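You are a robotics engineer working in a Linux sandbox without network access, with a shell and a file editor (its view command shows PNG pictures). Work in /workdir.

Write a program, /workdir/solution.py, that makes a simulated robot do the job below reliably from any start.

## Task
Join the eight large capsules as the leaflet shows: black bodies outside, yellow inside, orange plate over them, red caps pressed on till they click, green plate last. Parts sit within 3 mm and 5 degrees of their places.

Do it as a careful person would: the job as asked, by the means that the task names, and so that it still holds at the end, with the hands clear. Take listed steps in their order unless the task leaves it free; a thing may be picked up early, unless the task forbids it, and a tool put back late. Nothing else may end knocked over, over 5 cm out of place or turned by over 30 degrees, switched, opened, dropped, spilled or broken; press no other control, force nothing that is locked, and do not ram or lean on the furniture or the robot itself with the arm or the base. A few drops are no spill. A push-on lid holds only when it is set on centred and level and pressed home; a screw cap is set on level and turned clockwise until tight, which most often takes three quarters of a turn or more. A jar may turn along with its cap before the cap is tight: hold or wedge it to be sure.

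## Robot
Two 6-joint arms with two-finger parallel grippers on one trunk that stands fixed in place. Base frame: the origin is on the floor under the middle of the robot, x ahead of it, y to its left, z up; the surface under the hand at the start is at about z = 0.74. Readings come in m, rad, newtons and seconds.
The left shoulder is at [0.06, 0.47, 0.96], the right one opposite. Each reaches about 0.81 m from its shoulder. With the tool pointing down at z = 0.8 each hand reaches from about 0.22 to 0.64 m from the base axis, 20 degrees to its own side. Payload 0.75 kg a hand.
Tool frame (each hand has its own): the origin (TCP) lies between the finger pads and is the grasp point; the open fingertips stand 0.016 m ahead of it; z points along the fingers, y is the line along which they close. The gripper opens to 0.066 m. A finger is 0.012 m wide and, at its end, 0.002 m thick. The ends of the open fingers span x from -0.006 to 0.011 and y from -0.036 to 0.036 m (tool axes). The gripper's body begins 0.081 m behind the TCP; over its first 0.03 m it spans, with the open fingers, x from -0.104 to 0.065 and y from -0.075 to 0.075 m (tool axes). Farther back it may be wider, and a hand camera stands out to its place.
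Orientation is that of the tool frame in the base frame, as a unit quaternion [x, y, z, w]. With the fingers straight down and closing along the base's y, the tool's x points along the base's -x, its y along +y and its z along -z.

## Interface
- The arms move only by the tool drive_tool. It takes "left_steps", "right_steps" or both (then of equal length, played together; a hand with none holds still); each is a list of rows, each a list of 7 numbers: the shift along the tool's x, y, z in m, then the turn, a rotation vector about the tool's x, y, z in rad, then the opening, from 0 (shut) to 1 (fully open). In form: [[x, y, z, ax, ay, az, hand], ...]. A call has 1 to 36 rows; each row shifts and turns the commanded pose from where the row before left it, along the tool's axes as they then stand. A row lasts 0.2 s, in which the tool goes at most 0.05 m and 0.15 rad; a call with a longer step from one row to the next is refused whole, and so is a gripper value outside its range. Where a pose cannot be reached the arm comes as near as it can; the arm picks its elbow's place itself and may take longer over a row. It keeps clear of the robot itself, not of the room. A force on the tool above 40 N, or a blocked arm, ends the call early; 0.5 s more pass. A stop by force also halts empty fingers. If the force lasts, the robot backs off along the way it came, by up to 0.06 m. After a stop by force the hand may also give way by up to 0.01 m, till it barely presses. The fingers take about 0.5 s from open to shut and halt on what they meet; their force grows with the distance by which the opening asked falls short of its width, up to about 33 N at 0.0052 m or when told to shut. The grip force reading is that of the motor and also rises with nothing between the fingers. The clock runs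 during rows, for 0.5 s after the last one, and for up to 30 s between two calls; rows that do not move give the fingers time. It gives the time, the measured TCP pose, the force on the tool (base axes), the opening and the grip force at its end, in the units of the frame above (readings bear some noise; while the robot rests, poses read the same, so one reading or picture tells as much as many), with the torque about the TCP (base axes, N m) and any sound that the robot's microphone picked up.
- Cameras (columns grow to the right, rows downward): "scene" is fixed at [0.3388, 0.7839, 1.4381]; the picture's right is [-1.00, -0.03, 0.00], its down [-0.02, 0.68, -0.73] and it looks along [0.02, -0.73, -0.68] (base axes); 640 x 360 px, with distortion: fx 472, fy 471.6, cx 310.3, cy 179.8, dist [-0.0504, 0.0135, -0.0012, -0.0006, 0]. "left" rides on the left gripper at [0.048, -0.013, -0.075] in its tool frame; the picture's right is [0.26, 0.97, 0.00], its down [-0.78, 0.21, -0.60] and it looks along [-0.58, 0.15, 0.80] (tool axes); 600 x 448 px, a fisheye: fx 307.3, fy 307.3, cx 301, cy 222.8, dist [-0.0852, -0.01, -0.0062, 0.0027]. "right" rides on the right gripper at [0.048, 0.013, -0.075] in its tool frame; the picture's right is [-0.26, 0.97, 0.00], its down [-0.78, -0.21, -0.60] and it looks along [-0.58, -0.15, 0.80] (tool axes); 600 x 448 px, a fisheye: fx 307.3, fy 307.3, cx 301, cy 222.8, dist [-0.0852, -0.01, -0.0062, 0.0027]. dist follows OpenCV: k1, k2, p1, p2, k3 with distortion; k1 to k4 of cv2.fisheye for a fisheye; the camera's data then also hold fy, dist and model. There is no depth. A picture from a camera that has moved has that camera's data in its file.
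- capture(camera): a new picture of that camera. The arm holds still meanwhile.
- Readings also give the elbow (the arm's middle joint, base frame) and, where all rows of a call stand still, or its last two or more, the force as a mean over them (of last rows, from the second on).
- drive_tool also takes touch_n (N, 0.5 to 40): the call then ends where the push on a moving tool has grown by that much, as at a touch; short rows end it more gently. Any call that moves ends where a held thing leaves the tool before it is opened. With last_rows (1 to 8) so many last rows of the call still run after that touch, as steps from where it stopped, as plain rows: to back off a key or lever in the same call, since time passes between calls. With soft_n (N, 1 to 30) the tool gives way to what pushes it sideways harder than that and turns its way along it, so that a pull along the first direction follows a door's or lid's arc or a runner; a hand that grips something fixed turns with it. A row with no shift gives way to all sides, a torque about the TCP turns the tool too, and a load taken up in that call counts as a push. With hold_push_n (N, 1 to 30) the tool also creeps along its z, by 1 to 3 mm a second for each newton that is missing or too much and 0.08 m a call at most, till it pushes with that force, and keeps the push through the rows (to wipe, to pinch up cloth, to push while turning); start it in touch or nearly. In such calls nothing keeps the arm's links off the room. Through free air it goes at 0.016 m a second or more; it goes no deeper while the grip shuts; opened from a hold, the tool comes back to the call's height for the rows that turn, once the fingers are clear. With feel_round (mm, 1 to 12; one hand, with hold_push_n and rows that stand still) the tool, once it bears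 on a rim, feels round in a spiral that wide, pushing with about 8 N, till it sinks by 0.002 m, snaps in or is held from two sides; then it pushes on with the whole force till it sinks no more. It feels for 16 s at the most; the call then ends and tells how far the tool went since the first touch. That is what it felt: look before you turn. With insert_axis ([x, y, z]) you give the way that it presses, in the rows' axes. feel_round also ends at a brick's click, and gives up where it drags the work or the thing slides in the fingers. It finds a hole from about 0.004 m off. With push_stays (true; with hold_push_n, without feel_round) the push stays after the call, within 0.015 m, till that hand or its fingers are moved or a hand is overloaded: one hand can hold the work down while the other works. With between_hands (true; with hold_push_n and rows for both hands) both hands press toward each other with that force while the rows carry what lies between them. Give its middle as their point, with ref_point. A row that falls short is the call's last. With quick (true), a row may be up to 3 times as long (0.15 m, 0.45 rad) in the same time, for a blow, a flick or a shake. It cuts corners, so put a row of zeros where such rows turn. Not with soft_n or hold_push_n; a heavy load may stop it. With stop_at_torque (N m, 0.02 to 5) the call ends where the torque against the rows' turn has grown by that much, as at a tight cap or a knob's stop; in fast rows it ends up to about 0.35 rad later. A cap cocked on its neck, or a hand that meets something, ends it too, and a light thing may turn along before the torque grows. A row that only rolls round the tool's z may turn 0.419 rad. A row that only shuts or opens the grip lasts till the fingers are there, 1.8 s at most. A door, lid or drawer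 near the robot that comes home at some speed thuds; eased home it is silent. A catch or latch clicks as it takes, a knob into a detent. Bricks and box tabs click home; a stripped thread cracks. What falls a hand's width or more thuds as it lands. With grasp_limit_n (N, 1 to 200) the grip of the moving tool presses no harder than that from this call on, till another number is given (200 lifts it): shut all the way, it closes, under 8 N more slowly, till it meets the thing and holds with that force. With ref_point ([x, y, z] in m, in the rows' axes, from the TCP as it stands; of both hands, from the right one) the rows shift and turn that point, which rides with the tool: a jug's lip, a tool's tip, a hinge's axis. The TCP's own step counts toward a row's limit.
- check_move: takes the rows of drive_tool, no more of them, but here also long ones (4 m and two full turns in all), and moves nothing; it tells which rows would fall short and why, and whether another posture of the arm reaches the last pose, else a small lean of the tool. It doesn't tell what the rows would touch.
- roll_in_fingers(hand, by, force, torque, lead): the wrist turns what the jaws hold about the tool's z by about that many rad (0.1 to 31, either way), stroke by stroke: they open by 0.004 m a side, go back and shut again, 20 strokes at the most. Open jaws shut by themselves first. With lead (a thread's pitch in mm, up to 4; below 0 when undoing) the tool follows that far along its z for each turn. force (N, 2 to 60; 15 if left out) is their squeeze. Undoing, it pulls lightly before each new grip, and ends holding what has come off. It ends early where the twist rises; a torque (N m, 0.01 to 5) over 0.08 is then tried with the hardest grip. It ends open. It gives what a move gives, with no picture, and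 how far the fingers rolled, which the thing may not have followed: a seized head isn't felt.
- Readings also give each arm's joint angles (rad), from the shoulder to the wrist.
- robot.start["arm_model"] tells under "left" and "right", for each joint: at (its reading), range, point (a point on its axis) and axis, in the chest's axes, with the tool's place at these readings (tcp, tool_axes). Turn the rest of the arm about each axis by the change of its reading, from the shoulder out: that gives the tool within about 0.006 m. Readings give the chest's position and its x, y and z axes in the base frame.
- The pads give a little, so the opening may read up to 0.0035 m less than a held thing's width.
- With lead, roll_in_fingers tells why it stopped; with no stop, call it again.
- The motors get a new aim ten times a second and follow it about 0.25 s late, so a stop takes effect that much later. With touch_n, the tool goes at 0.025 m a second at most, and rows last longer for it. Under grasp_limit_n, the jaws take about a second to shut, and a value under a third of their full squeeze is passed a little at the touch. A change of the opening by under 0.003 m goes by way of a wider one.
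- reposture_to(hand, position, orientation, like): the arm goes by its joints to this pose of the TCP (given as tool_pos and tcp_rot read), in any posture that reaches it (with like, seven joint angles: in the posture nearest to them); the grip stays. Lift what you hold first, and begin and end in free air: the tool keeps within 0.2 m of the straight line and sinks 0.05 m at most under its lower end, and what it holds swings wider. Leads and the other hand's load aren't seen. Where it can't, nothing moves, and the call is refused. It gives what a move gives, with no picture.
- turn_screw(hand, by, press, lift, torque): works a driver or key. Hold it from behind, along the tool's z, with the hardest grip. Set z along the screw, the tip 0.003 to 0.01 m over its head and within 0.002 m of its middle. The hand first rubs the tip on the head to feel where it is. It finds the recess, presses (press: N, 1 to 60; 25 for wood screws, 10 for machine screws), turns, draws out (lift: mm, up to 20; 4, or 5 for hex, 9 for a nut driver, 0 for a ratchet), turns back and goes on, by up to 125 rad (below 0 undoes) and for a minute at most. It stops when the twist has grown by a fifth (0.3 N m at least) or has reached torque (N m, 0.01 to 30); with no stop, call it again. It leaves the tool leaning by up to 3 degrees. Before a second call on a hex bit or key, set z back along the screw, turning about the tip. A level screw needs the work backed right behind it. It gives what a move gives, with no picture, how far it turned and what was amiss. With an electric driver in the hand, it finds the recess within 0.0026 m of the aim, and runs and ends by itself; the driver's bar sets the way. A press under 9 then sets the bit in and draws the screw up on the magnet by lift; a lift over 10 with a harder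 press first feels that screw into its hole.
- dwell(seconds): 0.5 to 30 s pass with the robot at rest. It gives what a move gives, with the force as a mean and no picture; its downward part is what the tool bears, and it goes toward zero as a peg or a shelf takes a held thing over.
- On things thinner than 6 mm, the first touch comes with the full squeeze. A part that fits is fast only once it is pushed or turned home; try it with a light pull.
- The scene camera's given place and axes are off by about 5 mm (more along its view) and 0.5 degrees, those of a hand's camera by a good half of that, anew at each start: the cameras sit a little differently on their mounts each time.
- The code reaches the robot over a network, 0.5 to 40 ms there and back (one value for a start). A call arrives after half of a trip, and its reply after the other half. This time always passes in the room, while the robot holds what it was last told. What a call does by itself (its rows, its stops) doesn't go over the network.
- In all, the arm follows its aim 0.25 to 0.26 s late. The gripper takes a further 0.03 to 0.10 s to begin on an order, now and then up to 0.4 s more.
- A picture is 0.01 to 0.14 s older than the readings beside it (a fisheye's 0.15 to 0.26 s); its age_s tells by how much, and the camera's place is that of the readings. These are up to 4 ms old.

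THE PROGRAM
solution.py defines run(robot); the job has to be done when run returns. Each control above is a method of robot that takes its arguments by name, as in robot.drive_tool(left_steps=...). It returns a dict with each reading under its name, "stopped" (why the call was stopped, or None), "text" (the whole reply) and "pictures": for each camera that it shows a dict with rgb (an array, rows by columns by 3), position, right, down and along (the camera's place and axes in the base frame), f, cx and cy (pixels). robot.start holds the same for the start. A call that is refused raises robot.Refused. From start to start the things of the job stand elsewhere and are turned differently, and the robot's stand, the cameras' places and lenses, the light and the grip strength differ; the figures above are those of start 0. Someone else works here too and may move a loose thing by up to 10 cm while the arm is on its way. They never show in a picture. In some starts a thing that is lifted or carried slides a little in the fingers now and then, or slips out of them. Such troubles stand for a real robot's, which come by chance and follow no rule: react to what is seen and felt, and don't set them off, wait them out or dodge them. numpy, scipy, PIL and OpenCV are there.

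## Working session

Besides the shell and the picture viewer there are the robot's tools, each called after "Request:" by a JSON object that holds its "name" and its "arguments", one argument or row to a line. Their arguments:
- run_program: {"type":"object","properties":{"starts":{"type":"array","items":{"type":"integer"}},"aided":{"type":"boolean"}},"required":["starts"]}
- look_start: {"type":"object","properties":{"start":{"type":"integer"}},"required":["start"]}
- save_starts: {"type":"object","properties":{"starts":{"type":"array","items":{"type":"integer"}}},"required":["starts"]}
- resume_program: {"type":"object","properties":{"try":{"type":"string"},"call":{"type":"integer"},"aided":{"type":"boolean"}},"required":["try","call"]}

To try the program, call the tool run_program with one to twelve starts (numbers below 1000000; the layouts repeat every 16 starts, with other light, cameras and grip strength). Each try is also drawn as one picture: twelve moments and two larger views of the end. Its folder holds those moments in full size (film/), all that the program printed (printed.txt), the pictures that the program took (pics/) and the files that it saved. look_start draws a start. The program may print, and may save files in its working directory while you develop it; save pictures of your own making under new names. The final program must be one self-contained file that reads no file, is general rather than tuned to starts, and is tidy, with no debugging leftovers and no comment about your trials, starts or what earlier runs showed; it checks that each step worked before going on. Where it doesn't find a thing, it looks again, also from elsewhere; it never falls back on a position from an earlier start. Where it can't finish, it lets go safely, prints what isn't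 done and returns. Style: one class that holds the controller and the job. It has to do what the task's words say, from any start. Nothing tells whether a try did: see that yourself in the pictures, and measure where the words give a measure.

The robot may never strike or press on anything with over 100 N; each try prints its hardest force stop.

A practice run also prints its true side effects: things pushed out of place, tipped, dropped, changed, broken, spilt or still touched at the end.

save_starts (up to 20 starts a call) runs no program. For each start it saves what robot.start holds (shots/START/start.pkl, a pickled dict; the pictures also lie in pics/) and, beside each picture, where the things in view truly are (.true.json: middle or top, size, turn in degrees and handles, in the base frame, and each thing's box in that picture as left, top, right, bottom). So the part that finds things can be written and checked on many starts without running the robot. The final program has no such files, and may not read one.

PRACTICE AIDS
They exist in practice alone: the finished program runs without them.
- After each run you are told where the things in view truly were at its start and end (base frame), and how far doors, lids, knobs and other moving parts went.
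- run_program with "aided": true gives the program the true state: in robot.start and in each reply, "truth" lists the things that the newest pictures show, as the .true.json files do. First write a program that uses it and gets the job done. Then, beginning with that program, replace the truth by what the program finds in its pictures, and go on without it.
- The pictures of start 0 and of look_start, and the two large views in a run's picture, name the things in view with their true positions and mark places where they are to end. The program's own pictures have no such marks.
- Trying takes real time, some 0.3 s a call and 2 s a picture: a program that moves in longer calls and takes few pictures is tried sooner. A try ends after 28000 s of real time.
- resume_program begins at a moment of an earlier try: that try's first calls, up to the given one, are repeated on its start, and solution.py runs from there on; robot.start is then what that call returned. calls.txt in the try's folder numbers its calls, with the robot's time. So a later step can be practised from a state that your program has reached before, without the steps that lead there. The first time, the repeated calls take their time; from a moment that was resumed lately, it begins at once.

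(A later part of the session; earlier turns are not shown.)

```bash
cd /workdir; cat src/h_plan.py; sed -n 28,140p src/a_geometry.py
```

```text
    # ------------------------------------------------------------------------------------------ planning

    def surroundings(self):
        """The fixture, and room left for the leaflet behind it, the things beside it and the robot's stand."""
        heights = fixture_heights()
        x, y = np.indices(MAP_SHAPE) * MAP_CELL + MAP_CORNER[:, None, None]
        taken = np.r_[LEAFLET_STRIP[~self.bare, 1], -0.11, 0.11]
        leaflet = (x > 0.197) & (y > taken.min() - 0.02) & (y < taken.max() + 0.02)
        heights = np.where(leaflet, np.minimum(TABLE + 1.8 * (x - 0.158), 0.97), heights)
        heights = np.where(np.abs(y) > 0.59, 0.85, heights).astype(np.float32)
        raise_area(heights, apply(self.base, np.c_[corners((0, 0), np.array([0.195, 0.7])), np.zeros(4)]), 0.84)
        for arm in self.arms:
            raise_disc(heights, apply(self.base, arm.shoulder), 0.09, 1.02)
        return heights

    def heights(self, without=None):
        """The height map of all that stands about, but for what a hand is about to take."""
        heights = self.ground.copy()
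        for thing in self.things:
            if thing is not without:
                points = apply(thing.pose, thing.shape.hull)
                raise_area(heights, points, points[:, 2].max())
        return heights

    def skyline(self):
        """The heights to keep above when travelling; a loose part may have come to stand anywhere."""
        return widened(np.maximum(self.heights(), TALLEST), 0.016)

    def carried_points(self, arm):
        points = hand_points(arm.opening * FULL_GAP)
        return np.vstack([points, apply(arm.in_hand, arm.held.shape.hull[::3])]) if arm.held else points

    def margins(self, without=None, built=False):
        """Height maps widened by each margin, as things stand or with the fixture fully built up."""
        heights = self.heights(without)
        if built:
            raise_area(heights, corners((0, 0), PLATE_HALF - 0.002), BUILT_TOP)
        return [(widened(heights, margin), price) for margin, price in MARGINS]

    def pose_costs(self, arm, tools, margins, gap):
        """How awkward each tool pose is for an arm that comes down to it; infinite where it cannot be."""
        costs, wrists = np.full(tools.shape[:-2], np.inf), tools[..., :3, 3] - WRIST_TO_TCP * tools[..., :3, 2]
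        able = (tools[..., 2, 2] < -0.35) & (np.abs(tools[..., 2, 1]) < 0.35) & (wrists[..., 2] > height_at(self.ground, wrists) + 0.07)
        able[able] = joint_room(self.joints_for(arm, shifted(tools[able], HOVER * UP))) > 0
        able[able] = joint_room(self.joints_for(arm, tools[able])) > 0.02
        tools, joints = tools[able], self.joints_for(arm, tools[able])
        slant = np.arccos(np.clip(tools[:, 2, :3] @ unit(arm.mount[:3, 3] - PAD), -1, 1))
        cost = (2 * np.maximum(0.95 - joints[:, 2], 0) + 2 * np.maximum(0.6 - joints[:, 4], 0) + 0.15 * joints[:, 3] ** 2
                + np.interp(joint_room(joints), (0.02, 0.06, 0.15), (1.5, 0.2, 0)) + np.minimum(1.5 * slant ** 2, 0.4 + 0.2 * slant))
        placed = apply(tools.astype(np.float32), hand_points(gap))
        at = cells(placed) @ [MAP_SHAPE[1], 1]
        for heights, price in margins:
            cost[(placed[..., 2] - heights.ravel()[at]).min(1, initial=1) < 0.0005] += price
        costs[able] = cost
        return costs

    def grip_costs(self, shape, way, poses, margins, gap):
        """Costs by arm, pose and grip of having a thing in the hand at these poses."""
        tools = poses[:, None] @ inverse(way.grips)
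        if len(shape.spins) > 2:
            tools[np.abs(tools[..., 2, 1]) > 0.02] = pose()
        return np.array([self.pose_costs(arm, tools, margins, gap) + way.costs for arm in self.arms])

    def pick_costs(self, thing, way, margins):
        return self.grip_costs(thing.shape, way, thing.pose @ pose(turn=thing.shape.spins), margins, way.gap)

    def free_spots(self, thing):
        """Bare, level spots for a thing's middle: some between the arms, and some near it and easy to reach.

        A fallen part also gets spots along the board's edge, beyond which the hand's cameras can swing low.
        """
        spots, room = TABLE_GRID[::3, ::3].reshape(-1, 3).copy(), widened(self.heights(thing), 0.024)
        spots[:, 2] = height_at(self.floor, spots)
        flat = (height_at(room, spots) <= spots[:, 2]) & (-height_at(widened(-self.floor, 0.028), spots) >= spots[:, 2])
        spots = spots[flat & (spots[:, 2] < BOARD + 0.001) & (spots[:, 0] > TABLE_EDGE + 0.05)] + thing.shape.half * UP
        spans = np.array([np.linalg.norm((spots - apply(self.base, arm.shoulder))[:, :2], axis=1) for arm in self.arms])
        way = np.linalg.norm(spots - thing.pose[:3, 3], axis=1)
        ranks = [(spans.max(0) + 0.05 * way, 0.05, 5), (np.abs(spans.min(0) - 0.48) + 0.4 * way, 0.05, 5)]
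        if tilt_of(thing.pose) > 1:
            inset = (BOARD_HALF - np.abs(spots[:, :2] - BOARD_MIDDLE)).min(1)
            ranks = [(rank, spacing, 2) for rank, spacing, _ in ranks] + [(np.where(inset > 0, inset, 1) + 0.01 * way, 0.08, 12)]
        return [(spot, 0) for rank, spacing, count in ranks for spot in spread_out(spots[np.argsort(rank)], spacing, count)]

    def stations(self, thing):
        """Places where a thing can be put down for a new grip, each with the depth that guides it there."""
        shape, heights = thing.shape, self.heights(thing)
        if shape is CAP:
            return self.free_spots(thing)
        if shape is BODY:
            free = height_at(widened(heights, 0.008), RACK_HOLES) < RACK_TOP + 0.001
            return [(socket, RACK_TOP - BOARD) for socket in SOCKETS[:len(RACK_HOLES)][free]]
        return [(spot + shape.half * UP, 0) for spot in np.c_[PLATE_RESTS, [REST_TOP] * 2]
                if height_at(heights, shape.hull * 1.1 + spot).max() < REST_TOP + 0.001]

    def cheapest(self, thing, way, picks, puts, places, extras, depth, final=False):
        """The move with the arm and grip for which taking a thing and putting it at one of the places costs least."""
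        totals = picks.min(1) + (puts + np.reshape(extras, (-1, 1))).min(1) + [[0.3 * (arm.side != self.working)] for arm in self.arms]
        side, grip = np.unravel_index(totals.argmin(), totals.shape)
        return SimpleNamespace(cost=totals.min(), arm=self.arms[side], way=way, grip=way.grips[grip], places=places, extras=extras,
                               start=thing.pose @ pose(turn=thing.shape.spins[picks[side, :, grip].argmin()]), depth=depth, final=final)

    def laid(self, shape, spot, margins, ends):
        """A part's poses on its side at a spot, each with the cost of taking it again for a move that costs so much by grip."""
        way, places = shape.ways[0], np.vstack([tilted(shape, spot, sign * shape.rests[1][0]) for sign in (1, -1)])
        costs = (self.grip_costs(shape, way, places, margins, way.gap) + ends[:, None]).min((0, 2)).reshape(2, -1)
        return places, 1.5 + np.minimum(costs, np.roll(costs[::-1], len(HEADINGS) // 2, 1)).ravel().clip(None, 12)

    def detours(self, thing, way, picks, ends):
        """The moves that put a thing down at a station, each with the cost of going on from there.

        A fallen cap is stood up there, perhaps with a lean that it loses by itself. Any fallen part may first be
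        laid on its side at a better heading.
        """
        shape, margins, usual = thing.shape, self.margins(thing, built=thing.kind in PARTS), thing.shape.ways[0]
        fallen, options = tilt_of(thing.pose) > 1, []
        for spot, depth in self.stations(thing):
            upright = self.grip_costs(shape, usual, pose(spot, shape.spins), margins, usual.gap)
            onward = 1.5 + (upright.min(1) + ends).min()
            if shape is CAP and fallen:
                onward, leaning = min(onward, 9), np.minimum(np.roll(upright, 2, 2), np.roll(upright, -2, 2)).min(1)
                options += [(tilted(shape, spot, lean), onward + 2 * abs(lean), 0) for lean in (-0.26, -0.13, 0, 0.13, 0.26)]
                places, extras = self.laid(shape, spot, margins, leaning)
                options.append((places, onward + extras, 0))
            else:
                options.append((pose(spot, shape.spins), onward, depth))
        if shape is BODY and fallen:
            options += [(*self.laid(shape, spot, margins, ends), 0) for spot, _ in self.free_spots(thing)]
        for places, extras, depth in options:
            yield self.cheapest(thing, way, picks, self.grip_costs(shape, way, places, margins, way.gap), places, extras, depth)

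    def route(self, thing, seat, depth, straight=True):
        """The next move that brings a thing to its seat, straight if that is allowed and easy, else by a station; or None."""
        shape, margins, seats, moves = thing.shape, self.margins(thing), pose(seat, thing.shape.spins), []
        puts = self.grip_costs(shape, shape.ways[0], seats, margins, shape.ways[0].release)
        puts += 15 * np.maximum(np.arccos(-shape.ways[0].grips[:, 2, 2]) - 0.8, 0)
        for way in shape.ways:
            picks = self.pick_costs(thing, way, margins)
            if straight and way is shape.ways[0]:
                moves.append(self.cheapest(thing, way, picks, puts, seats, 0.0, depth, final=True))
            if all(move.cost > 3 for move in moves) and np.isfinite(picks).any():
                moves += self.detours(thing, way, picks, puts.min(1))
        return min((move for move in moves if np.isfinite(move.cost)), key=lambda move: move.cost, default=None)

    def gets_hemmed_in(self, thing):
        """Whether a loose part will be much harder to take once the fixture is built up."""
        now, later = (self.pick_costs(thing, thing.shape.ways[0], self.margins(thing, built)).min() for built in (False, True))
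        return later > now + 2

    def vantage(self, arm, target, distance, variety=0.0, slant=0.0):
        """A tool pose, near the present one, from which the arm's camera looks down on a place, from farther if need be."""
        turns = hand_turn(HEADINGS[:, None], np.linspace(-0.8, 0.5, 27)).reshape(-1, 3, 3)
        turns, sights = np.tile(turns, (2, 1, 1)), unit(np.repeat([(-0.33, 0, 0.94), (-0.05, 0, 1)], len(turns), 0))
        rays = (turns @ sights[..., None])[..., 0]
        tools = pose(target - turns @ arm.mount[:3, 3] - distance * rays, turns)
        joints = self.joints_for(arm, tools)
        costs = (4 * (np.arccos(-rays[:, 2].clip(-1, 1)) - slant) ** 2 + 0.08 * np.abs(joints - arm.joints).sum(1) + 0.2 * joints[:, 3] ** 2
                 + 0.7 * sights[:, 0] + variety * np.cos(np.arctan2(turns[:, 1, 1], turns[:, 0, 1]) - self.random.uniform(0, 2 * np.pi)))
        costs[~(joint_room(joints) > 0.05)] = np.inf
        heights, points = self.skyline(), hand_points(FULL_GAP)
        for index in np.argsort(costs)[:np.isfinite(costs).sum()]:
            if clearance(heights, tools[index], points) > 0.01:
                return tools[index]
        if distance < 0.25:
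            return self.vantage(arm, target, 1.22 * distance, variety, slant)
        raise RuntimeError(f"the {arm.side} camera cannot get over that place")



def pose(place=(0, 0, 0), turn=np.eye(3)):
    place = np.asarray(place, float)
    out = np.zeros(np.broadcast_shapes(place.shape[:-1], turn.shape[:-2]) + (4, 4))
    out[..., :3, :3], out[..., :3, 3], out[..., 3, 3] = turn, place, 1
    return out


def inverse(frame):
    back = frame[..., :3, :3].swapaxes(-1, -2)
    return pose(-(back @ frame[..., :3, 3:])[..., 0], back)


def apply(frame, points):
    """Points given in a frame, in that frame's parent."""
    points = np.asarray(points, float)
    shift = frame[..., :3, 3] if points.ndim == 1 else frame[..., None, :3, 3]
    return (frame[..., :3, :3] @ points.T).swapaxes(-1, -min(points.ndim, 2)) + shift


def turn_of(vector):
    return Rotation.from_rotvec(vector).as_matrix()


def vector_of(turn):
    return Rotation.from_matrix(turn).as_rotvec()


def twist(step, pivot=(0, 0, 0)):
    """The motion that turns by step[3:] about the pivot and shifts by step[:3]."""
    turn = turn_of(step[3:])
    return pose(step[:3] + pivot - turn @ pivot, turn)


def difference(start, end):
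    """Shift and turn from one pose to another, in their parent's axes."""
    return np.r_[end[:3, 3] - start[:3, 3], vector_of(end[:3, :3] @ start[:3, :3].T)]


def shifted(frame, shift):
    return pose(frame[..., :3, 3] + shift, frame[..., :3, :3])


def unit(vector):
    return vector / (np.linalg.norm(vector, axis=-1, keepdims=True) + 1e-12)


def hand_turn(heading, pitch):
    """Fingers down, closing level; a positive pitch tips them toward the heading and brings the camera low."""
    return spin(2, heading) @ spin(1, np.pi - pitch)


# ---------------------------------------------------------------------------------------------- the arms

UPPER_ARM = np.array([0.05955, 0.0, 0.3])
FOREARM, WRIST_TO_TCP = 0.3, 0.1997
JOINT_LOW = np.array([-2.6, -1.7, 0.42, -2.2, 0.16, -2.9])
JOINT_HIGH = np.array([2.6, 1.24, 2.95, 2.2, 2.1, 2.9])
AIM_HIGH = np.array([3.0, 1.215, 3.05, 3.0, 2.19, 2.96])         # the motors are never aimed beyond this
STIFFNESS = np.array([43.0, 265.0, 227.0, 10.4, 37.0, 10.4])     # of the motors, N m / rad
FRICTION = np.array([4.5, 13.0, 9.0, 4.5, 5.5, 5.5]) * 1e-3      # how far each joint trails its aim, rad
LEAST_TURN = np.array([0.4, 0.6, 0.8, 1.5, 1.0, 4.0]) * 1e-3      # a joint is left alone for less than this, rad
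FULL_GAP = 0.066


def chain(shoulder, joints):
    """The tool's pose, a point on each joint's axis, and the axes."""
    turns = [spin(2, joints[0])]
    for axis, angle in ((1, joints[1]), (1, joints[2] - np.pi / 2), (0, joints[3]), (1, joints[4]), (0, joints[5])):
        turns.append(turns[-1] @ spin(axis, angle))
    elbow = shoulder + turns[1] @ UPPER_ARM
    wrist = elbow + turns[2][:, 0] * FOREARM
    tool = pose(wrist + turns[5][:, 0] * WRIST_TO_TCP, turns[5] @ spin(1, np.pi / 2))
    axes = [turn[:, axis] for turn, axis in zip(turns, (2, 1, 1, 0, 1, 0))]
    return tool, np.array([shoulder, shoulder, elbow, wrist, wrist, wrist]), np.array(axes)


def jacobian(shoulder, joints):
    tool, points, axes = chain(shoulder, joints)
    return np.c_[np.cross(axes, tool[:3, 3] - points), axes].T


def solve_joints(shoulder, tool):
    """Elbow-up joint angles for tool poses; NaN beyond the arm's length."""
    wrist = tool[..., :3, 3] - tool[..., :3, 2] * WRIST_TO_TCP - shoulder
    span, upper = np.linalg.norm(wrist, axis=-1), np.linalg.norm(UPPER_ARM)
    crank = np.arctan2(UPPER_ARM[0], UPPER_ARM[2])
    with np.errstate(invalid="ignore"):
        at_shoulder = np.arccos((upper ** 2 + span ** 2 - FOREARM ** 2) / (2 * upper * span))
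        at_elbow = np.arccos((upper ** 2 + FOREARM ** 2 - span ** 2) / (2 * upper * FOREARM))
    waist = np.arctan2(wrist[..., 1], wrist[..., 0])
    lift = np.arccos(wrist[..., 2] / span) - at_shoulder - crank
    bend = np.pi - at_elbow + crank
    forearm = spin(2, waist) @ spin(1, lift + bend - np.pi / 2)
    rest = forearm.swapaxes(-1, -2) @ tool[..., :3, :3] @ spin(1, -np.pi / 2)
    return np.stack([waist, lift, bend, np.arctan2(rest[..., 1, 0], -rest[..., 2, 0]),
                     np.arccos(np.clip(rest[..., 0, 0], -1, 1)), np.arctan2(rest[..., 0, 1], rest[..., 0, 2])], -1)


def joint_room(joints):
    """How far the joints are from the nearest limit, in rad; negative when out of reach."""
    return np.nan_to_num(np.minimum(joints - JOINT_LOW, JOINT_HIGH - joints).min(-1), nan=-1.0)
```

```bash
cd /workdir; cat src/e_parts.py; python - <<'E'
import cv2
im=cv2.imread('runs/039_start205/film/11_1555s.png'); print(im.shape)
E
```

```text
# ---------------------------------------------------------------------------------------------- finding parts

BOARD_SPOTS = np.array([(x, y, BOARD) for x in np.arange(-0.18, 0.12, 0.01) for y in np.arange(-0.3, 0.3, 0.01)])
BOARD_SPOTS = BOARD_SPOTS[height_at(widened(fixture_heights(), 0.02), BOARD_SPOTS) < BOARD + 0.001]
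SOCKETS = np.vstack([np.c_[RACK_HOLES, [BOARD] * 8], np.c_[HOLES, [STEEL_TOP] * 8]]) + BODY.half * UP
TABLE_GRID = np.dstack(np.meshgrid(np.arange(-0.28, 0.3, 0.004), np.arange(-0.58, 0.58, 0.004), 0, indexing="ij"))
TABLE_GRID[..., 2] = np.maximum(height_at(floor_levels(), TABLE_GRID), BOARD) + 0.013


def ramp(values, middle, width):
    return np.clip((values - middle) / width + 0.5, 0, 1)


def sharpened(values):
    """A map with each soft edge made into a step at its middle."""
    high, low = cv2.dilate(values, np.ones((7, 7))), cv2.erode(values, np.ones((7, 7)))
    return low + (high - low) * ramp((values - low) / (high - low + 1e-6), 0.5, 0.3)


def in_view(picture, points):
    ahead = unit(apply(inverse(picture.camera), points))[..., 2] > 0.55
    return ahead & lookup(picture.free, pixels_of(picture, points))


def in_sight(picture, points, heights):
    """Which points show in a picture steeply enough, with nothing of the height map before them."""
    sight = picture.camera[:3, 3] - points
    between = points + sight * np.linspace(0.03, 0.4, 8)[:, None, None]
    return in_view(picture, points) & (unit(sight)[:, 2] > 0.55) & (height_at(heights, between) < between[..., 2]).all(0)


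def board_colour(picture):
    """The colour features of the white board's brighter half, in a list that is empty if too little of it shows."""
    seen = BOARD_SPOTS[in_view(picture, BOARD_SPOTS)]
    if len(seen) < 60:
        return []
    features = lookup(picture.features, pixels_of(picture, seen))
    return [np.median(features[features[:, 0] >= np.median(features[:, 0])], 0)]


def add_colour_maps(picture, whites):
    """Notes how much each pixel looks like each kind of thing, and masks off what is dark beyond the table."""
    white = np.median(whites or [(5.35, 0.1, 0.03)], 0).astype(np.float32)
    light, warmth, green = np.moveaxis(picture.features - white, -1, 0)
    red_green, green_blue = warmth / 2 - green, warmth / 2 + green
    tests = {"red": [ramp(-green, 0.2, 0.2)],
             "yellow": [ramp(np.maximum(green_blue, sharpened(green_blue)), 0.54, 0.2), ramp(-red_green, -0.56, 0.12),
                        ramp(red_green, 0.05, 0.1)],
             "black": [ramp(-light, 0.8, 0.4), ramp(-np.abs(red_green - 0.03), -0.22, 0.1),
                       ramp(-np.abs(green_blue - 0.03), -0.25, 0.1), ramp(warmth, -0.14, 0.1)],
             "orange": [ramp(red_green, 0.36, 0.15), ramp(green, -0.1, 0.1), ramp(green_blue, 0.3, 0.2)],
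             "green": [ramp(green, 0.16, 0.12), ramp(-red_green, 0.15, 0.1)],
             "table": [ramp(np.abs(warmth), 0.27, 0.1), ramp(-np.abs(green), -0.12, 0.04), ramp(light, -0.9, 0.2)]}
    tests["hollow"] = tests["red"] + [ramp(white[0] + white[2] - np.log(picture.colour[..., 1] + 15), 1.8, 0.3)]
    tests["dull"] = [ramp(-green, 0.1, 0.1), ramp((picture.colour[..., 1] - picture.colour[..., 0]) / np.exp(white[0]), -0.36, 0.08)]
    picture.maps = {kind: np.minimum.reduce(maps) for kind, maps in tests.items()}
    picture.unhidden, dark = picture.free.copy(), np.nonzero(picture.free & (picture.maps["black"] > 0))
    if len(dark[0]):
        picture.free[dark] = on_level(picture, np.c_[dark[::-1]], TABLE)[:, 0] > TABLE_EDGE + 0.002


def contour(pixels):
    return cv2.convexHull(np.asarray(pixels, np.float32))[:, 0]


def silhouette(picture, frame, points):
    return contour(pixels_of(picture, apply(frame, points)))


def covered(shape, polygons, margin=0):
    """The mask of the pixels in convex polygons and within a margin round them."""
    mask = np.zeros(shape[:2], np.uint8)
    for polygon in polygons:
        polygon = np.rint(polygon.clip(-2000, 2000) * 16).astype(np.int32)
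        cv2.fillConvexPoly(mask, polygon, 1, shift=4)
        cv2.polylines(mask, [np.r_[polygon, polygon[:1]]], False, 1, 2 * margin + 1, shift=4)
    return mask > 0


def without(picture, things):
    """The picture with these things masked off."""
    hidden = covered(picture.free.shape, [silhouette(picture, thing.pose, thing.shape.hull) for thing in things], 2)
    return SimpleNamespace(**{**vars(picture), "free": picture.free & ~hidden})


def solid_outline(kind, count=48):
    """The outline of a body or cap against whatever is neither of its colour nor as dark as the fingers."""
    shape = SHAPES[kind]

    def outline(picture, view):
        facing = (unit(inverse(view)[:3, 3] - shape.hull) * shape.normals).sum(1)
        hull = shape.hull[np.isin(shape.hull[:, 2], shape.hull[facing > 0.3, 2])]
        pixels = project(picture, apply(view, hull))
        ring = cv2.convexHull(pixels.astype(np.float32), returnPoints=False)[:, 0]
        ring = np.r_[ring, ring[0]]
        way = np.r_[0, np.cumsum(np.linalg.norm(np.diff(pixels[ring], axis=0), axis=1))]
        marks = (np.arange(count) + 0.5) / count * way[-1]
        along = np.array([np.interp(marks, way, column) for column in np.c_[hull[ring], pixels[ring]].T]).T
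        points, pixels = along[:, :3], along[:, 3:]
        normals = unit((np.roll(pixels, 1, 0) - np.roll(pixels, -1, 0))[:, ::-1] * [1, -1])
        normals *= np.sign((normals * (pixels - pixels.mean(0))).sum())

        def contrast(lines):
            own, dark = sample(picture.maps[kind], lines), sample(picture.maps["black"], lines)
            return own[:, :-4] - np.maximum(own, dark)[:, 4:]
        return SimpleNamespace(points=points, pixels=pixels, normals=normals, contrast=contrast)
    return outline


def fit_held(picture, kind, frame):
    """The pose of a part between the fingers, which close along its y; it may have slid far from where it was."""
    view, outline, blurs = inverse(picture.camera) @ frame, solid_outline(kind), (4, 2, 1.2, 0.8, 0.6)
    near = fit(picture, view, outline, np.diag([0.0025, 0.0006, 0.0009, 0.01, 0.03, 0.001]), blurs=blurs)
    far = best_fit(picture, view, outline, np.diag([0.004, 0.0006, 0.006, 0.01, 0.03, 0.001]), np.zeros(3),
                   lattice((-1, 0, 1), 0, (-1.2, 0, 1.2), 0, 0, 0), blurs=blurs, noise=1.0)
    found = far if far.score > 1.25 * near.score + 2 else near
    return frame @ twist(found.step) if found.share > 0.13 else frame


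def part_turn(heading, tilt):
    """A part's axes when its top leans toward the heading."""
    return spin(2, heading) @ spin(1, tilt)


def tilt_of(frame):
    return np.arccos(np.clip(frame[2, 2], -1, 1))


def stands_at(thing, seat):
    """Whether a thing is upright over its seat, though it may lean or stick there."""
    aside = np.abs(apply(thing.pose, thing.shape.tips) - seat) - np.abs(thing.shape.tips)
    return tilt_of(thing.pose) < 0.5 and np.linalg.norm(aside[:, :2], axis=1).max() < (0.009 if thing.shape is BODY else 0.006)


def pixels_for(picture, place, length):
    """How many pixels a length takes up at a place."""
    return int(picture.focal[0] * length / np.linalg.norm(picture.camera[:3, 3] - place))


def matched(picture, kind, frame, reach, from_side=False):
    """How much of a part's colour lies where it would show, in discs of its width, and where it fits best.

    Its sides count for little where they are seen at a slant, for there they mirror the table. The dark inside of
    a cap does not count from the side, where its shaded flank looks the same.
    """
    shape, eye = SHAPES[kind], apply(inverse(frame), picture.camera[:3, 3])
    pixels = pixels_of(picture, apply(frame, shape.hull))
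    facing = (unit(eye - shape.hull) * shape.normals).sum(1)
    low = np.floor(pixels.min(0)) - 1
    size = (np.ceil(pixels.max(0)) - low + 2).astype(int)
    if size.max() > 250 or (facing > 0.4).sum() < 3:
        return -1.0, frame

    def tally(name, polygon, price):
        stencil = cv2.resize(covered(3 * size[::-1], [(polygon - low) * 3 + 1]).astype(np.float32), size, interpolation=cv2.INTER_AREA)
        window = np.dstack(np.meshgrid(*(start + np.arange(-reach, length + reach) for start, length in zip(low, size))))
        return cv2.matchTemplate((lookup(picture.maps[name], window) - np.float32(price)) * lookup(picture.free, window), stencil, cv2.TM_CCORR)

    scores = 1.2 * tally(kind, contour(pixels), 0.2) + 0.8 * tally(kind, contour(pixels[facing > 0.4]), 0.95)
    if shape.mouth is not None and not from_side:
        scores -= tally("hollow", contour(pixels), 0)
        if facing[0] > 0.1:
            scores += 2.5 * tally("hollow", silhouette(picture, frame, shape.mouth), 0.1)
    near = np.maximum(scores - scores.max() + 0.02 * abs(scores.max()) + 1e-3, 0)
    shift = (np.indices(near.shape)[::-1] * near).sum((1, 2)) / near.sum() - reach
    place = on_level(picture, pixels_of(picture, frame[:3, 3]) + shift, frame[2, 3])[0]
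    return scores.max() / (np.pi * (picture.focal[0] * shape.radius / np.linalg.norm(eye)) ** 2), pose(place, frame[:3, :3])


def rest_height(shape, turn):
    return -(shape.hull @ turn[2]).min()


def tilted(shape, spot, tilt):
    """A part's poses, by heading, when it leans on the level where it would stand upright at the spot."""
    turns = part_turn(HEADINGS, tilt)
    return pose(spot + (rest_height(shape, turns[0]) - shape.half) * UP, turns)


def resting(picture, kind, pixel, level, tilt, heading, side_views=()):
    """A part that rests on a level at this tilt and heading, matched near a pixel and rated in further pictures too."""
    turn = part_turn(heading, tilt)
    place = on_level(picture, pixel, level + rest_height(SHAPES[kind], turn))[0]
    score, frame = matched(picture, kind, pose(place, turn), pixels_for(picture, place, 1.2 * SHAPES[kind].radius) + 1)
    score += sum(matched(view, kind, frame, pixels_for(view, place, 0.003), True)[0] for view in side_views)
    return SimpleNamespace(kind=kind, pose=frame, heading=heading, score=score, lead=0.0, sure=True)


def best_rest(picture, kind, pixel, level, side_views=()):
    """The likeliest of the ways a part may rest, with its lead over the next.

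    A cap that shows its inside has a duller red in its middle.
    """
    upright, found = resting(picture, kind, pixel, level, 0, 0), []
    middle = pixels_of(picture, apply(upright.pose, CAP.mouth * [0.4, 0.4, -0.6]))
    dullness = 2 * max(lookup(picture.maps["dull"], middle).mean() - 0.65, 0)
    for tilt, head_start in SHAPES[kind].rests:
        def rated(heading):
            return resting(picture, kind, pixel, level, tilt, heading, side_views)
        options = [rated(heading) for heading in np.arange(12 if 0 < tilt < np.pi else 1) * np.pi / 6]
        first = max(options, key=lambda option: option.score)
        for option in [first] + [other for other in options if np.cos(other.heading - first.heading) < -0.99]:
            for step in (0.26, 0.13, 0.06) if len(options) > 1 else ():
                option = max(option, rated(option.heading - step), rated(option.heading + step), key=lambda one: one.score)
            option.score += head_start + dullness * (tilt > 2.3)
            found.append(option)
    best = max(found, key=lambda option: option.score)
    best.lead = best.score - max(other.score for other in found if other.pose[:3, 2] @ best.pose[:3, 2] < 0.93)
    return best


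def surround(pixels):
    """Pixels a little outside a patch."""
    spokes = ring_edges([(0, 0)], 0, 1, 0, count=24)[:, :2]
    return pixels[(pixels @ spokes.T).argmax(0)] + 3.5 * spokes


def in_socket(picture, kind, pixel):
    """A body that stands in the hole of a rack or of the base plate that shows nearest to a pixel, or None.

    From straight above, an empty hole looks just like a black body; such a sighting is not sure.
    """
    socket = SOCKETS[np.linalg.norm(pixels_of(picture, SOCKETS + BODY.half * UP) - pixel, axis=1).argmin()]
    score, frame = matched(picture, kind, pose(socket), 8)
    if score > 0.6 and np.linalg.norm(frame[:3, 3] - socket) < 0.002:
        sure = kind != "black" or unit(picture.camera[:3, 3] - socket)[2] < 0.97
        return SimpleNamespace(kind=kind, pose=pose(socket), score=score, lead=1.0, sure=sure)
    return None


def sightings(picture, kind, floor, ground):
    """The parts of a kind in a picture; how they rest is told only for those seen closely from above."""
    shape, holes, light = SHAPES[kind], pixels_of(picture, SOCKETS - 0.006 * UP), picture.features[..., 0]
    least = max(3, pixels_for(picture, picture.camera[:3, 3] * [1, 1, 0] + BOARD * UP, 0.006 * (kind == "black")) | 1)
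    mask = cv2.morphologyEx((picture.free & (picture.maps[kind] > 0.5)).astype(np.uint8), cv2.MORPH_OPEN,
                            cv2.getStructuringElement(cv2.MORPH_ELLIPSE, (least, least)))
    for pixels in patches(mask, 20):
        middle, ring = pixels.mean(0), surround(pixels)
        spot = on_level(picture, middle, BOARD + shape.half)
        sight, level = picture.camera[:3, 3] - spot[0], float(height_at(floor, spot[0]))
        distance = np.linalg.norm(sight)
        size = picture.focal[0] * shape.radius / distance
        if not (1.8 < len(pixels) / size ** 2 < 16 and level > 0 and in_sight(picture, spot + 0.02 * UP, ground)[0]):
            continue
        whole = lookup(picture.unhidden, ring).all()
        close = whole and distance < 0.2 and sight[2] > 0.88 * distance
        hole_gap = np.linalg.norm(holes - middle, axis=1).min() / size
        seen = in_socket(picture, kind, middle) if shape is BODY and distance < 0.33 and hole_gap < 3 else None
        if not seen:
            blurred = np.percentile(lookup(light, ring), 40) - np.median(lookup(light, pixels)) < 0.42
            if kind == "black" and (hole_gap < 1 or blurred):
                continue
            on_end = (resting(picture, kind, middle, level, tilt, 0) for tilt, _ in shape.rests if tilt in (0, np.pi))
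            seen = best_rest(picture, kind, middle, level) if close else max(on_end, key=lambda option: option.score)
        seen.doubt = distance * (0.3 + np.arccos(sight[2] / distance)) + (not close) + (not whole)
        if seen.score > 0.45:
            yield seen


def best_box(evidence):
    """The level pose of the plate-sized box on the table grid that holds the most evidence, and how full it is."""
    best = (-1.0, None)
    for heading in np.arange(36) * np.pi / 36:
        stencil = covered((53, 53), [corners((0, 0), PLATE_HALF, heading)[:, ::-1] / 0.004 + 26]).astype(np.float32)
        sums = cv2.filter2D(evidence, -1, stencil / stencil.sum(), borderType=cv2.BORDER_CONSTANT)
        if sums.max() > best[0]:
            best = sums.max(), pose(TABLE_GRID.reshape(-1, 3)[sums.argmax()], spin(2, heading))
    return best


(400, 640, 3)
```

```bash
cd /workdir; ls runs/039_start205/pics | tail -60 | grep png | tr '\n' ' '; awk 'length>120' dev/sol.py | wc -l; python -c "import black" 2>&1 | tail -1; sed -n '850,947p' runs/039_start205/calls.txt | awk '{printf "%s:%s:%s ", $1,$2,substr($4,1,1)}'
```

```text
863_right.png 872_right.png 874_right.png 888_right.png 890_right.png 892_right.png 894_right.png 897_right.png 900_right.png 910_right.png 912_right.png 914_right.png 916_right.png 920_right.png 929_right.png 931_right.png 933_right.png 947_right.png 949_right.png 952_right.png 954_right.png 956_right.png 958_right.png 967_right.png 979_right.png 981_right.png 983_right.png 985_right.png 988_right.png 992_right.png 59
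ModuleNotFoundError: No module named 'black'
850:1391.0:d 851:1391.0:c 852:1394.7:d 853:1394.8:c 854:1398.6:d 855:1398.6:c 856:1403.7:d 857:1403.7:c 858:1405.5:d 859:1406.8:d 860:1408.4:d 861:1408.4:c 862:1409.8:d 863:1411.1:d 864:1412.5:d 865:1413.2:d 866:1415.3:d 867:1416.5:d 868:1418.7:d 869:1418.7:c 870:1422.6:d 871:1422.7:c 872:1424.1:d 873:1424.1:c 874:1425.5:d 875:1426.8:d 876:1428.2:d 877:1429.5:d 878:1430.8:d 879:1432.2:d 880:1433.3:d 881:1434.4:d 882:1435.5:d 883:1436.9:d 884:1437.6:d 885:1438.9:d 886:1440.3:d 887:1440.3:c 888:1442.7:d 889:1442.7:c 890:1450.7:d 891:1451.5:d 892:1451.5:c 893:1455.1:d 894:1455.1:c 895:1462.1:d 896:1462.1:c 897:1469.1:d 898:1469.1:c 899:1470.7:d 900:1472.0:d 901:1473.4:d 902:1474.7:d 903:1476.0:d 904:1477.4:d 905:1478.7:d 906:1480.2:d 907:1480.2:c 908:1481.6:d 909:1483.0:d 910:1484.2:d 911:1486.3:d 912:1487.4:d 913:1489.4:d 914:1490.1:d 915:1491.4:d 916:1493.0:d 917:1495.6:d 918:1495.6:c 919:1503.7:d 920:1503.7:c 921:1507.5:d 922:1507.5:c 923:1510.7:d 924:1510.7:c 925:1518.7:d 926:1524.2:d 927:1524.3:c 928:1525.6:d 929:1527.0:d 930:1528.5:d 931:1528.5:c 932:1529.9:d 933:1531.4:d 934:1532.7:d 935:1534.1:d 936:1534.8:d 937:1536.9:d 938:1538.1:d 939:1539.6:d 940:1540.9:d 941:1541.6:d 942:1543.0:d 943:1544.5:d 944:1547.0:d 945:1547.0:c 946:1549.1:d 947:1555.2:d 
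```

```bash
cd /workdir; ls runs/039_start205/pics | sort -n | grep png | tail -34 | tr '\n' ' '; python - <<'E'
import cv2,glob,os,numpy as np
fs=sorted(glob.glob('runs/039_start205/pics/*.png'),key=lambda f:int(os.path.basename(f).split('_')[0]))
sel=fs[-22:-10]
ims=[]
for f in sel:
    im=cv2.resize(cv2.imread(f),(360,269)); cv2.putText(im,os.path.basename(f)[:-4],(4,14),0,0.5,(255,0,255),1); ims.append(im)
cv2.imwrite('v/a.png',np.vstack([np.hstack(ims[i:i+4]) for i in range(0,12,4)]))
E
```

```text
851_right.png 858_right.png 861_right.png 863_right.png 872_right.png 874_right.png 888_right.png 890_right.png 892_right.png 894_right.png 897_right.png 900_right.png 910_right.png 912_right.png 914_right.png 916_right.png 920_right.png 929_right.png 931_right.png 933_right.png 947_right.png 949_right.png 952_right.png 954_right.png 956_right.png 958_right.png 967_right.png 979_right.png 981_right.png 983_right.png 985_right.png 988_right.png 992_right.png 1006_right.png 
```

View /workdir/v/a.png

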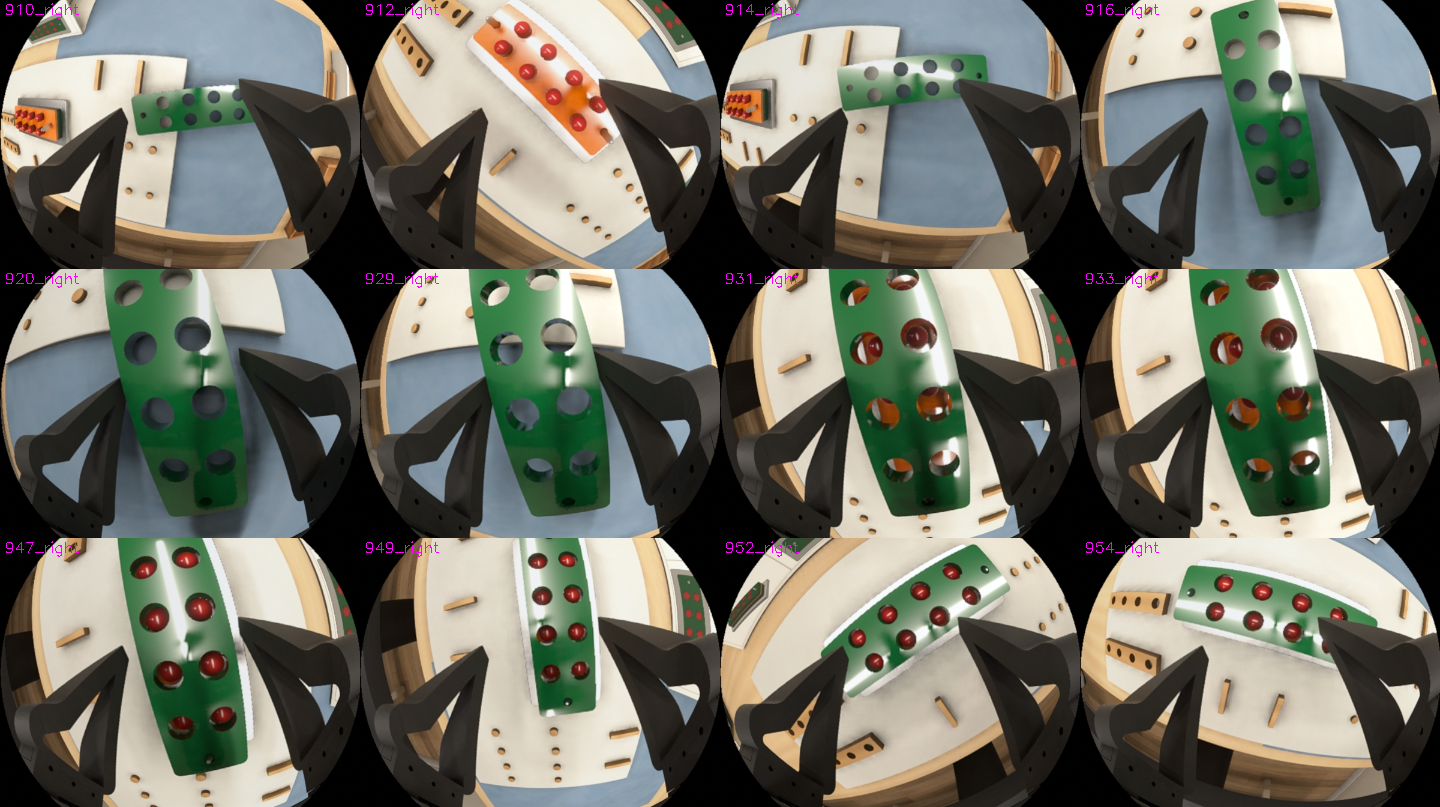

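```bash
cd /workdir; python - <<'E'
import cv2,glob,os,numpy as np
ims=[]
for n in (890,892,894,897,900,910):
    im=cv2.resize(cv2.imread(f'runs/039_start205/pics/{n}_right.png'),(420,314)); cv2.putText(im,str(n),(4,14),0,0.5,(255,0,255),1); ims.append(im)
cv2.imwrite('v/a.png',np.vstack([np.hstack(ims[i:i+3]) for i in range(0,6,3)]))
E
sed -n '838,852p' runs/039_start205/calls.txt | tr '\n' ';'
```

```text
838 1372.1 s capture;839 1374.0 s drive_tool;840 1375.5 s drive_tool;841 1375.5 s capture;842 1376.9 s drive_tool;843 1377.8 s drive_tool;844 1380.0 s drive_tool;845 1381.1 s drive_tool;846 1383.3 s drive_tool;847 1384.1 s drive_tool;848 1385.2 s drive_tool;849 1386.6 s drive_tool;850 1391.0 s drive_tool;851 1391.0 s capture;852 1394.7 s drive_tool;
```

View /workdir/v/a.png

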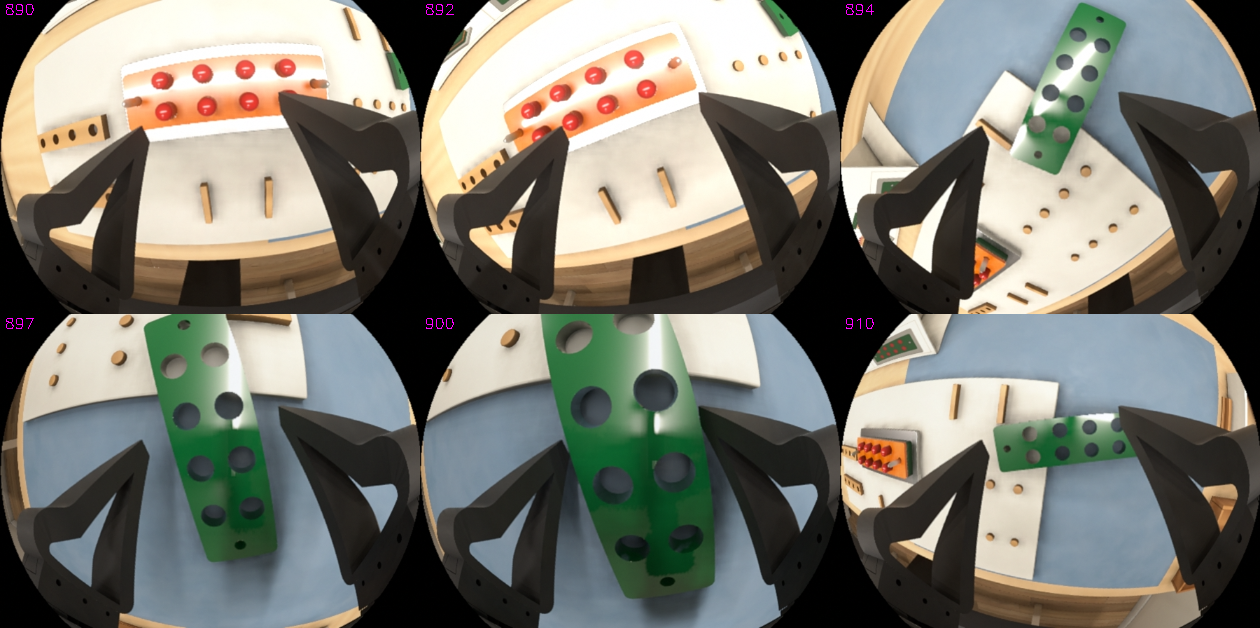

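```bash
cd /workdir; awk 'length>120{print substr(FILENAME,5,1) FNR "|" $0}' src/*.py
```

```text
b188|    corners = np.array([[8.48, 0, 15.12], [8.48, 2.36, 15.12], [-1.21, 0, 15.14], [14.64, 15.09, -15], [-21.1, 5.49, -40]])
c56|    return SimpleNamespace(grips=inverse(pose(holds - turns @ PAD, turns)).reshape(-1, 4, 4), costs=np.repeat(costs, len(turns)),
c68|    normals = [ring[:, 3:6] * rise - UP * flare for ring, (rise, flare) in zip(rings, unit(np.gradient(profile, axis=0)))]
c73|                           rests=rests, mouth=mouth, tips=-profile[-1:, :1] * UP, spins=spin(2, HEADINGS), ways=[across])
c88|    return SimpleNamespace(hull=np.vstack([rim + half * UP, rim - half * UP]), half=half, spins=spin(2, np.array([0, np.pi])),
c89|                           edges=plate_edges(half, kind, hole, 0.00445), tips=np.c_[PINS, [-half] * 2], ways=[across, by_end])
d12|    sections = np.array([[15.5, -1.5, 8.8, 0, 2.6], [-15, -12.5, 15, 2, 15.5], [-40, -22, 22, 4, 30], [-55, -30, 30, 4, 44]])
e29|    return in_view(picture, points) & (unit(sight)[:, 2] > 0.55) & (height_at(heights, between) < between[..., 2]).all(0)
e55|    tests["dull"] = [ramp(-green, 0.1, 0.1), ramp((picture.colour[..., 1] - picture.colour[..., 0]) / np.exp(white[0]), -0.36, 0.08)]
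e132|    return tilt_of(thing.pose) < 0.5 and np.linalg.norm(aside[:, :2], axis=1).max() < (0.009 if thing.shape is BODY else 0.006)
e155|        stencil = cv2.resize(covered(3 * size[::-1], [(polygon - low) * 3 + 1]).astype(np.float32), size, interpolation=cv2.INTER_AREA)
e156|        window = np.dstack(np.meshgrid(*(start + np.arange(-reach, length + reach) for start, length in zip(low, size))))
e157|        return cv2.matchTemplate((lookup(picture.maps[name], window) - np.float32(price)) * lookup(picture.free, window), stencil, cv2.TM_CCORR)
e167|    return scores.max() / (np.pi * (picture.focal[0] * shape.radius / np.linalg.norm(eye)) ** 2), pose(place, frame[:3, :3])
e204|                option = max(option, rated(option.heading - step), rated(option.heading + step), key=lambda one: one.score)
f12|LOOKOUTS = ((-0.06, 0.08), (-0.06, 0.22), (0.03, 0.15), (0.06, 0.36), (-0.12, 0.38), (-0.16, 0.12), (0.1, 0.04), (0.14, 0.22))
f14|NUDGES = np.array([(0, 0), (0, 0), (1, 0), (-1, 0), (0, 1), (0, -1), (1.6, 1.6), (-1.6, -1.6), (1.6, -1.6), (-1.6, 1.6)]) * 1.2e-3
f94|        picture.free &= ~covered(picture.free.shape, [contour(project(picture, apply(inverse(arm.mount), piece))) for piece in pieces], 2)
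f137|        outline = rim_outline(np.vstack([LANDMARKS, PLATES["orange"].edges + np.r_[PLATE_RESTS[0], REST_TOP + 0.003, [0] * 4]]))
g63|            if aside < within * slack and np.abs(miss[:, 2]).max() < 0.002 * slack and np.linalg.norm(difference(self.tool(arm), tool)[3:]) < 0.02 * slack:
h43|        able = (tools[..., 2, 2] < -0.35) & (np.abs(tools[..., 2, 1]) < 0.35) & (wrists[..., 2] > height_at(self.ground, wrists) + 0.07)
h48|        cost = (2 * np.maximum(0.95 - joints[:, 2], 0) + 2 * np.maximum(0.6 - joints[:, 4], 0) + 0.15 * joints[:, 3] ** 2
h49|                + np.interp(joint_room(joints), (0.02, 0.06, 0.15), (1.5, 0.2, 0)) + np.minimum(1.5 * slant ** 2, 0.4 + 0.2 * slant))
h81|            ranks = [(rank, spacing, 2) for rank, spacing, _ in ranks] + [(np.where(inset > 0, inset, 1) + 0.01 * way, 0.08, 12)]
h82|        return [(spot, 0) for rank, spacing, count in ranks for spot in spread_out(spots[np.argsort(rank)], spacing, count)]
h97|        totals = picks.min(1) + (puts + np.reshape(extras, (-1, 1))).min(1) + [[0.3 * (arm.side != self.working)] for arm in self.arms]
h99|        return SimpleNamespace(cost=totals.min(), arm=self.arms[side], way=way, grip=way.grips[grip], places=places, extras=extras,
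h100|                               start=thing.pose @ pose(turn=thing.shape.spins[picks[side, :, grip].argmin()]), depth=depth, final=final)
h103|        """A part's poses on its side at a spot, each with the cost of taking it again for a move that costs so much by grip."""
h121|                options += [(tilted(shape, spot, lean), onward + 2 * abs(lean), 0) for lean in (-0.26, -0.13, 0, 0.13, 0.26)]
h129|            yield self.cheapest(thing, way, picks, self.grip_costs(shape, way, places, margins, way.gap), places, extras, depth)
h132|        """The next move that brings a thing to its seat, straight if that is allowed and easy, else by a station; or None."""
h146|        now, later = (self.pick_costs(thing, thing.shape.ways[0], self.margins(thing, built)).min() for built in (False, True))
h150|        """A tool pose, near the present one, from which the arm's camera looks down on a place, from farther if need be."""
h156|        costs = (4 * (np.arccos(-rays[:, 2].clip(-1, 1)) - slant) ** 2 + 0.08 * np.abs(joints - arm.joints).sum(1) + 0.2 * joints[:, 3] ** 2
h157|                 + 0.7 * sights[:, 0] + variety * np.cos(np.arctan2(turns[:, 1, 1], turns[:, 0, 1]) - self.random.uniform(0, 2 * np.pi)))
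i25|        self.bare |= in_view(picture, LEAFLET_STRIP) & (lookup(picture.maps["table"], pixels_of(picture, LEAFLET_STRIP)) > 0.5)
i38|            misleading = [thing for thing in self.things if (thing.kind == kind if thing.seated else thing.kind in PLATES and kind != "red")]
i42|        """Gathers a plate's colour on a grid over the table; its rough pose comes from that unless it is known better."""
i104|        if not seen and not any(self.place_fixture(self.overview(arm, y), 0.04) for arm in self.arms for y in (0, 0.1, -0.1)):
i118|                for arm in sorted(self.arms, key=lambda arm: (arm.side != self.working, arm.side == "left")) for x, y in LOOKOUTS]
i121|        """Looks where a thing was last, then over the table and at the plates, till one more thing of a kind is known."""
i125|                self.attempt(self.view, arm, place + np.r_[self.random.normal(0, 0.02, 2), 0], self.random.uniform(0.2, 0.28), 0.5)
i148|        level, others = place[2] - rest_height(part.shape, part.pose[:3, :3]), [thing for thing in self.things if thing is not part]
i188|            there = score > 0.4 or shown.mean() < 0.4 or lookup(picture.maps[thing.kind], pixels_of(picture, points[shown])).mean() > 0.6
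j61|        self.settle(arm, over_rim(), apply(arm.in_hand, arm.held.shape.tips), within, jacobian(arm.shoulder, arm.joints)[:3, 1])
j83|                free = left - aim < (0.005 if shape is BODY and left < depth - 0.004 else 0.007) and self.upward_force(arm) < 7
j118|        costs = move.extras + np.minimum(*(self.pose_costs(arm, shifted(tools, lift * UP), margins, arm.way.release) + 500 * lift
j132|        costs = np.array([self.pose_costs(arm, tools, margins, gap) + extras + 0.5 * (arm.side != self.working) for arm in self.arms])
j147|        arm, tool = self.reach_for(pose(apply(cap.pose, CAP.half * UP) + 0.007 * UP - turns @ (TIP - TIP_HALF), turns), 0, cap, 0)
j164|        tool = pose(seat + (SLIDE - 0.003) * UP, spin(2, np.pi * (plate.pose[0, 0] < 0))) @ inverse(plate.pose) @ self.tool(arm)
j174|        arm, _ = self.reach_for(pose(seat + 0.011 * UP - turns @ PAD, turns), 10 * askew + self.random.random(len(turns)), body,
j222|        costs = 50 * lifts + 20 * cramped + 10 * np.maximum(0.1 - joint_room(joints), 0) + 0.2 * np.abs(joints[..., 2] - 1.5)
k39|        return min(self.loose(kind), key=lambda thing: (not stands_at(thing, seat), thing.tries + np.linalg.norm(thing.pose[:3, 3] - seat)))
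k46|        if kind in PLATES and all(abs(plate.pose[0, 3]) > 0.06 or abs(plate.pose[1, 3]) > 0.17 for plate in self.loose(kind)):
k55|            if stands_at(thing, seat) and {"red": thing.clicked, "orange": height < 0.004, "green": height < SLIDE}.get(kind, True):
k71|        mend = {"yellow": self.straighten, "black": self.straighten, "red": self.press_down, "green": self.loosen}.get(thing.kind)
k77|            if not (mend and mends_left and thing.doubt < 1 and stands_at(thing, seat) and self.attempt(mend, thing, seat)):
k84|        for thing in [thing for kind in PARTS for thing in self.loose(kind) if thing.brought_out < 3 and self.needed("red") > 1]:
```

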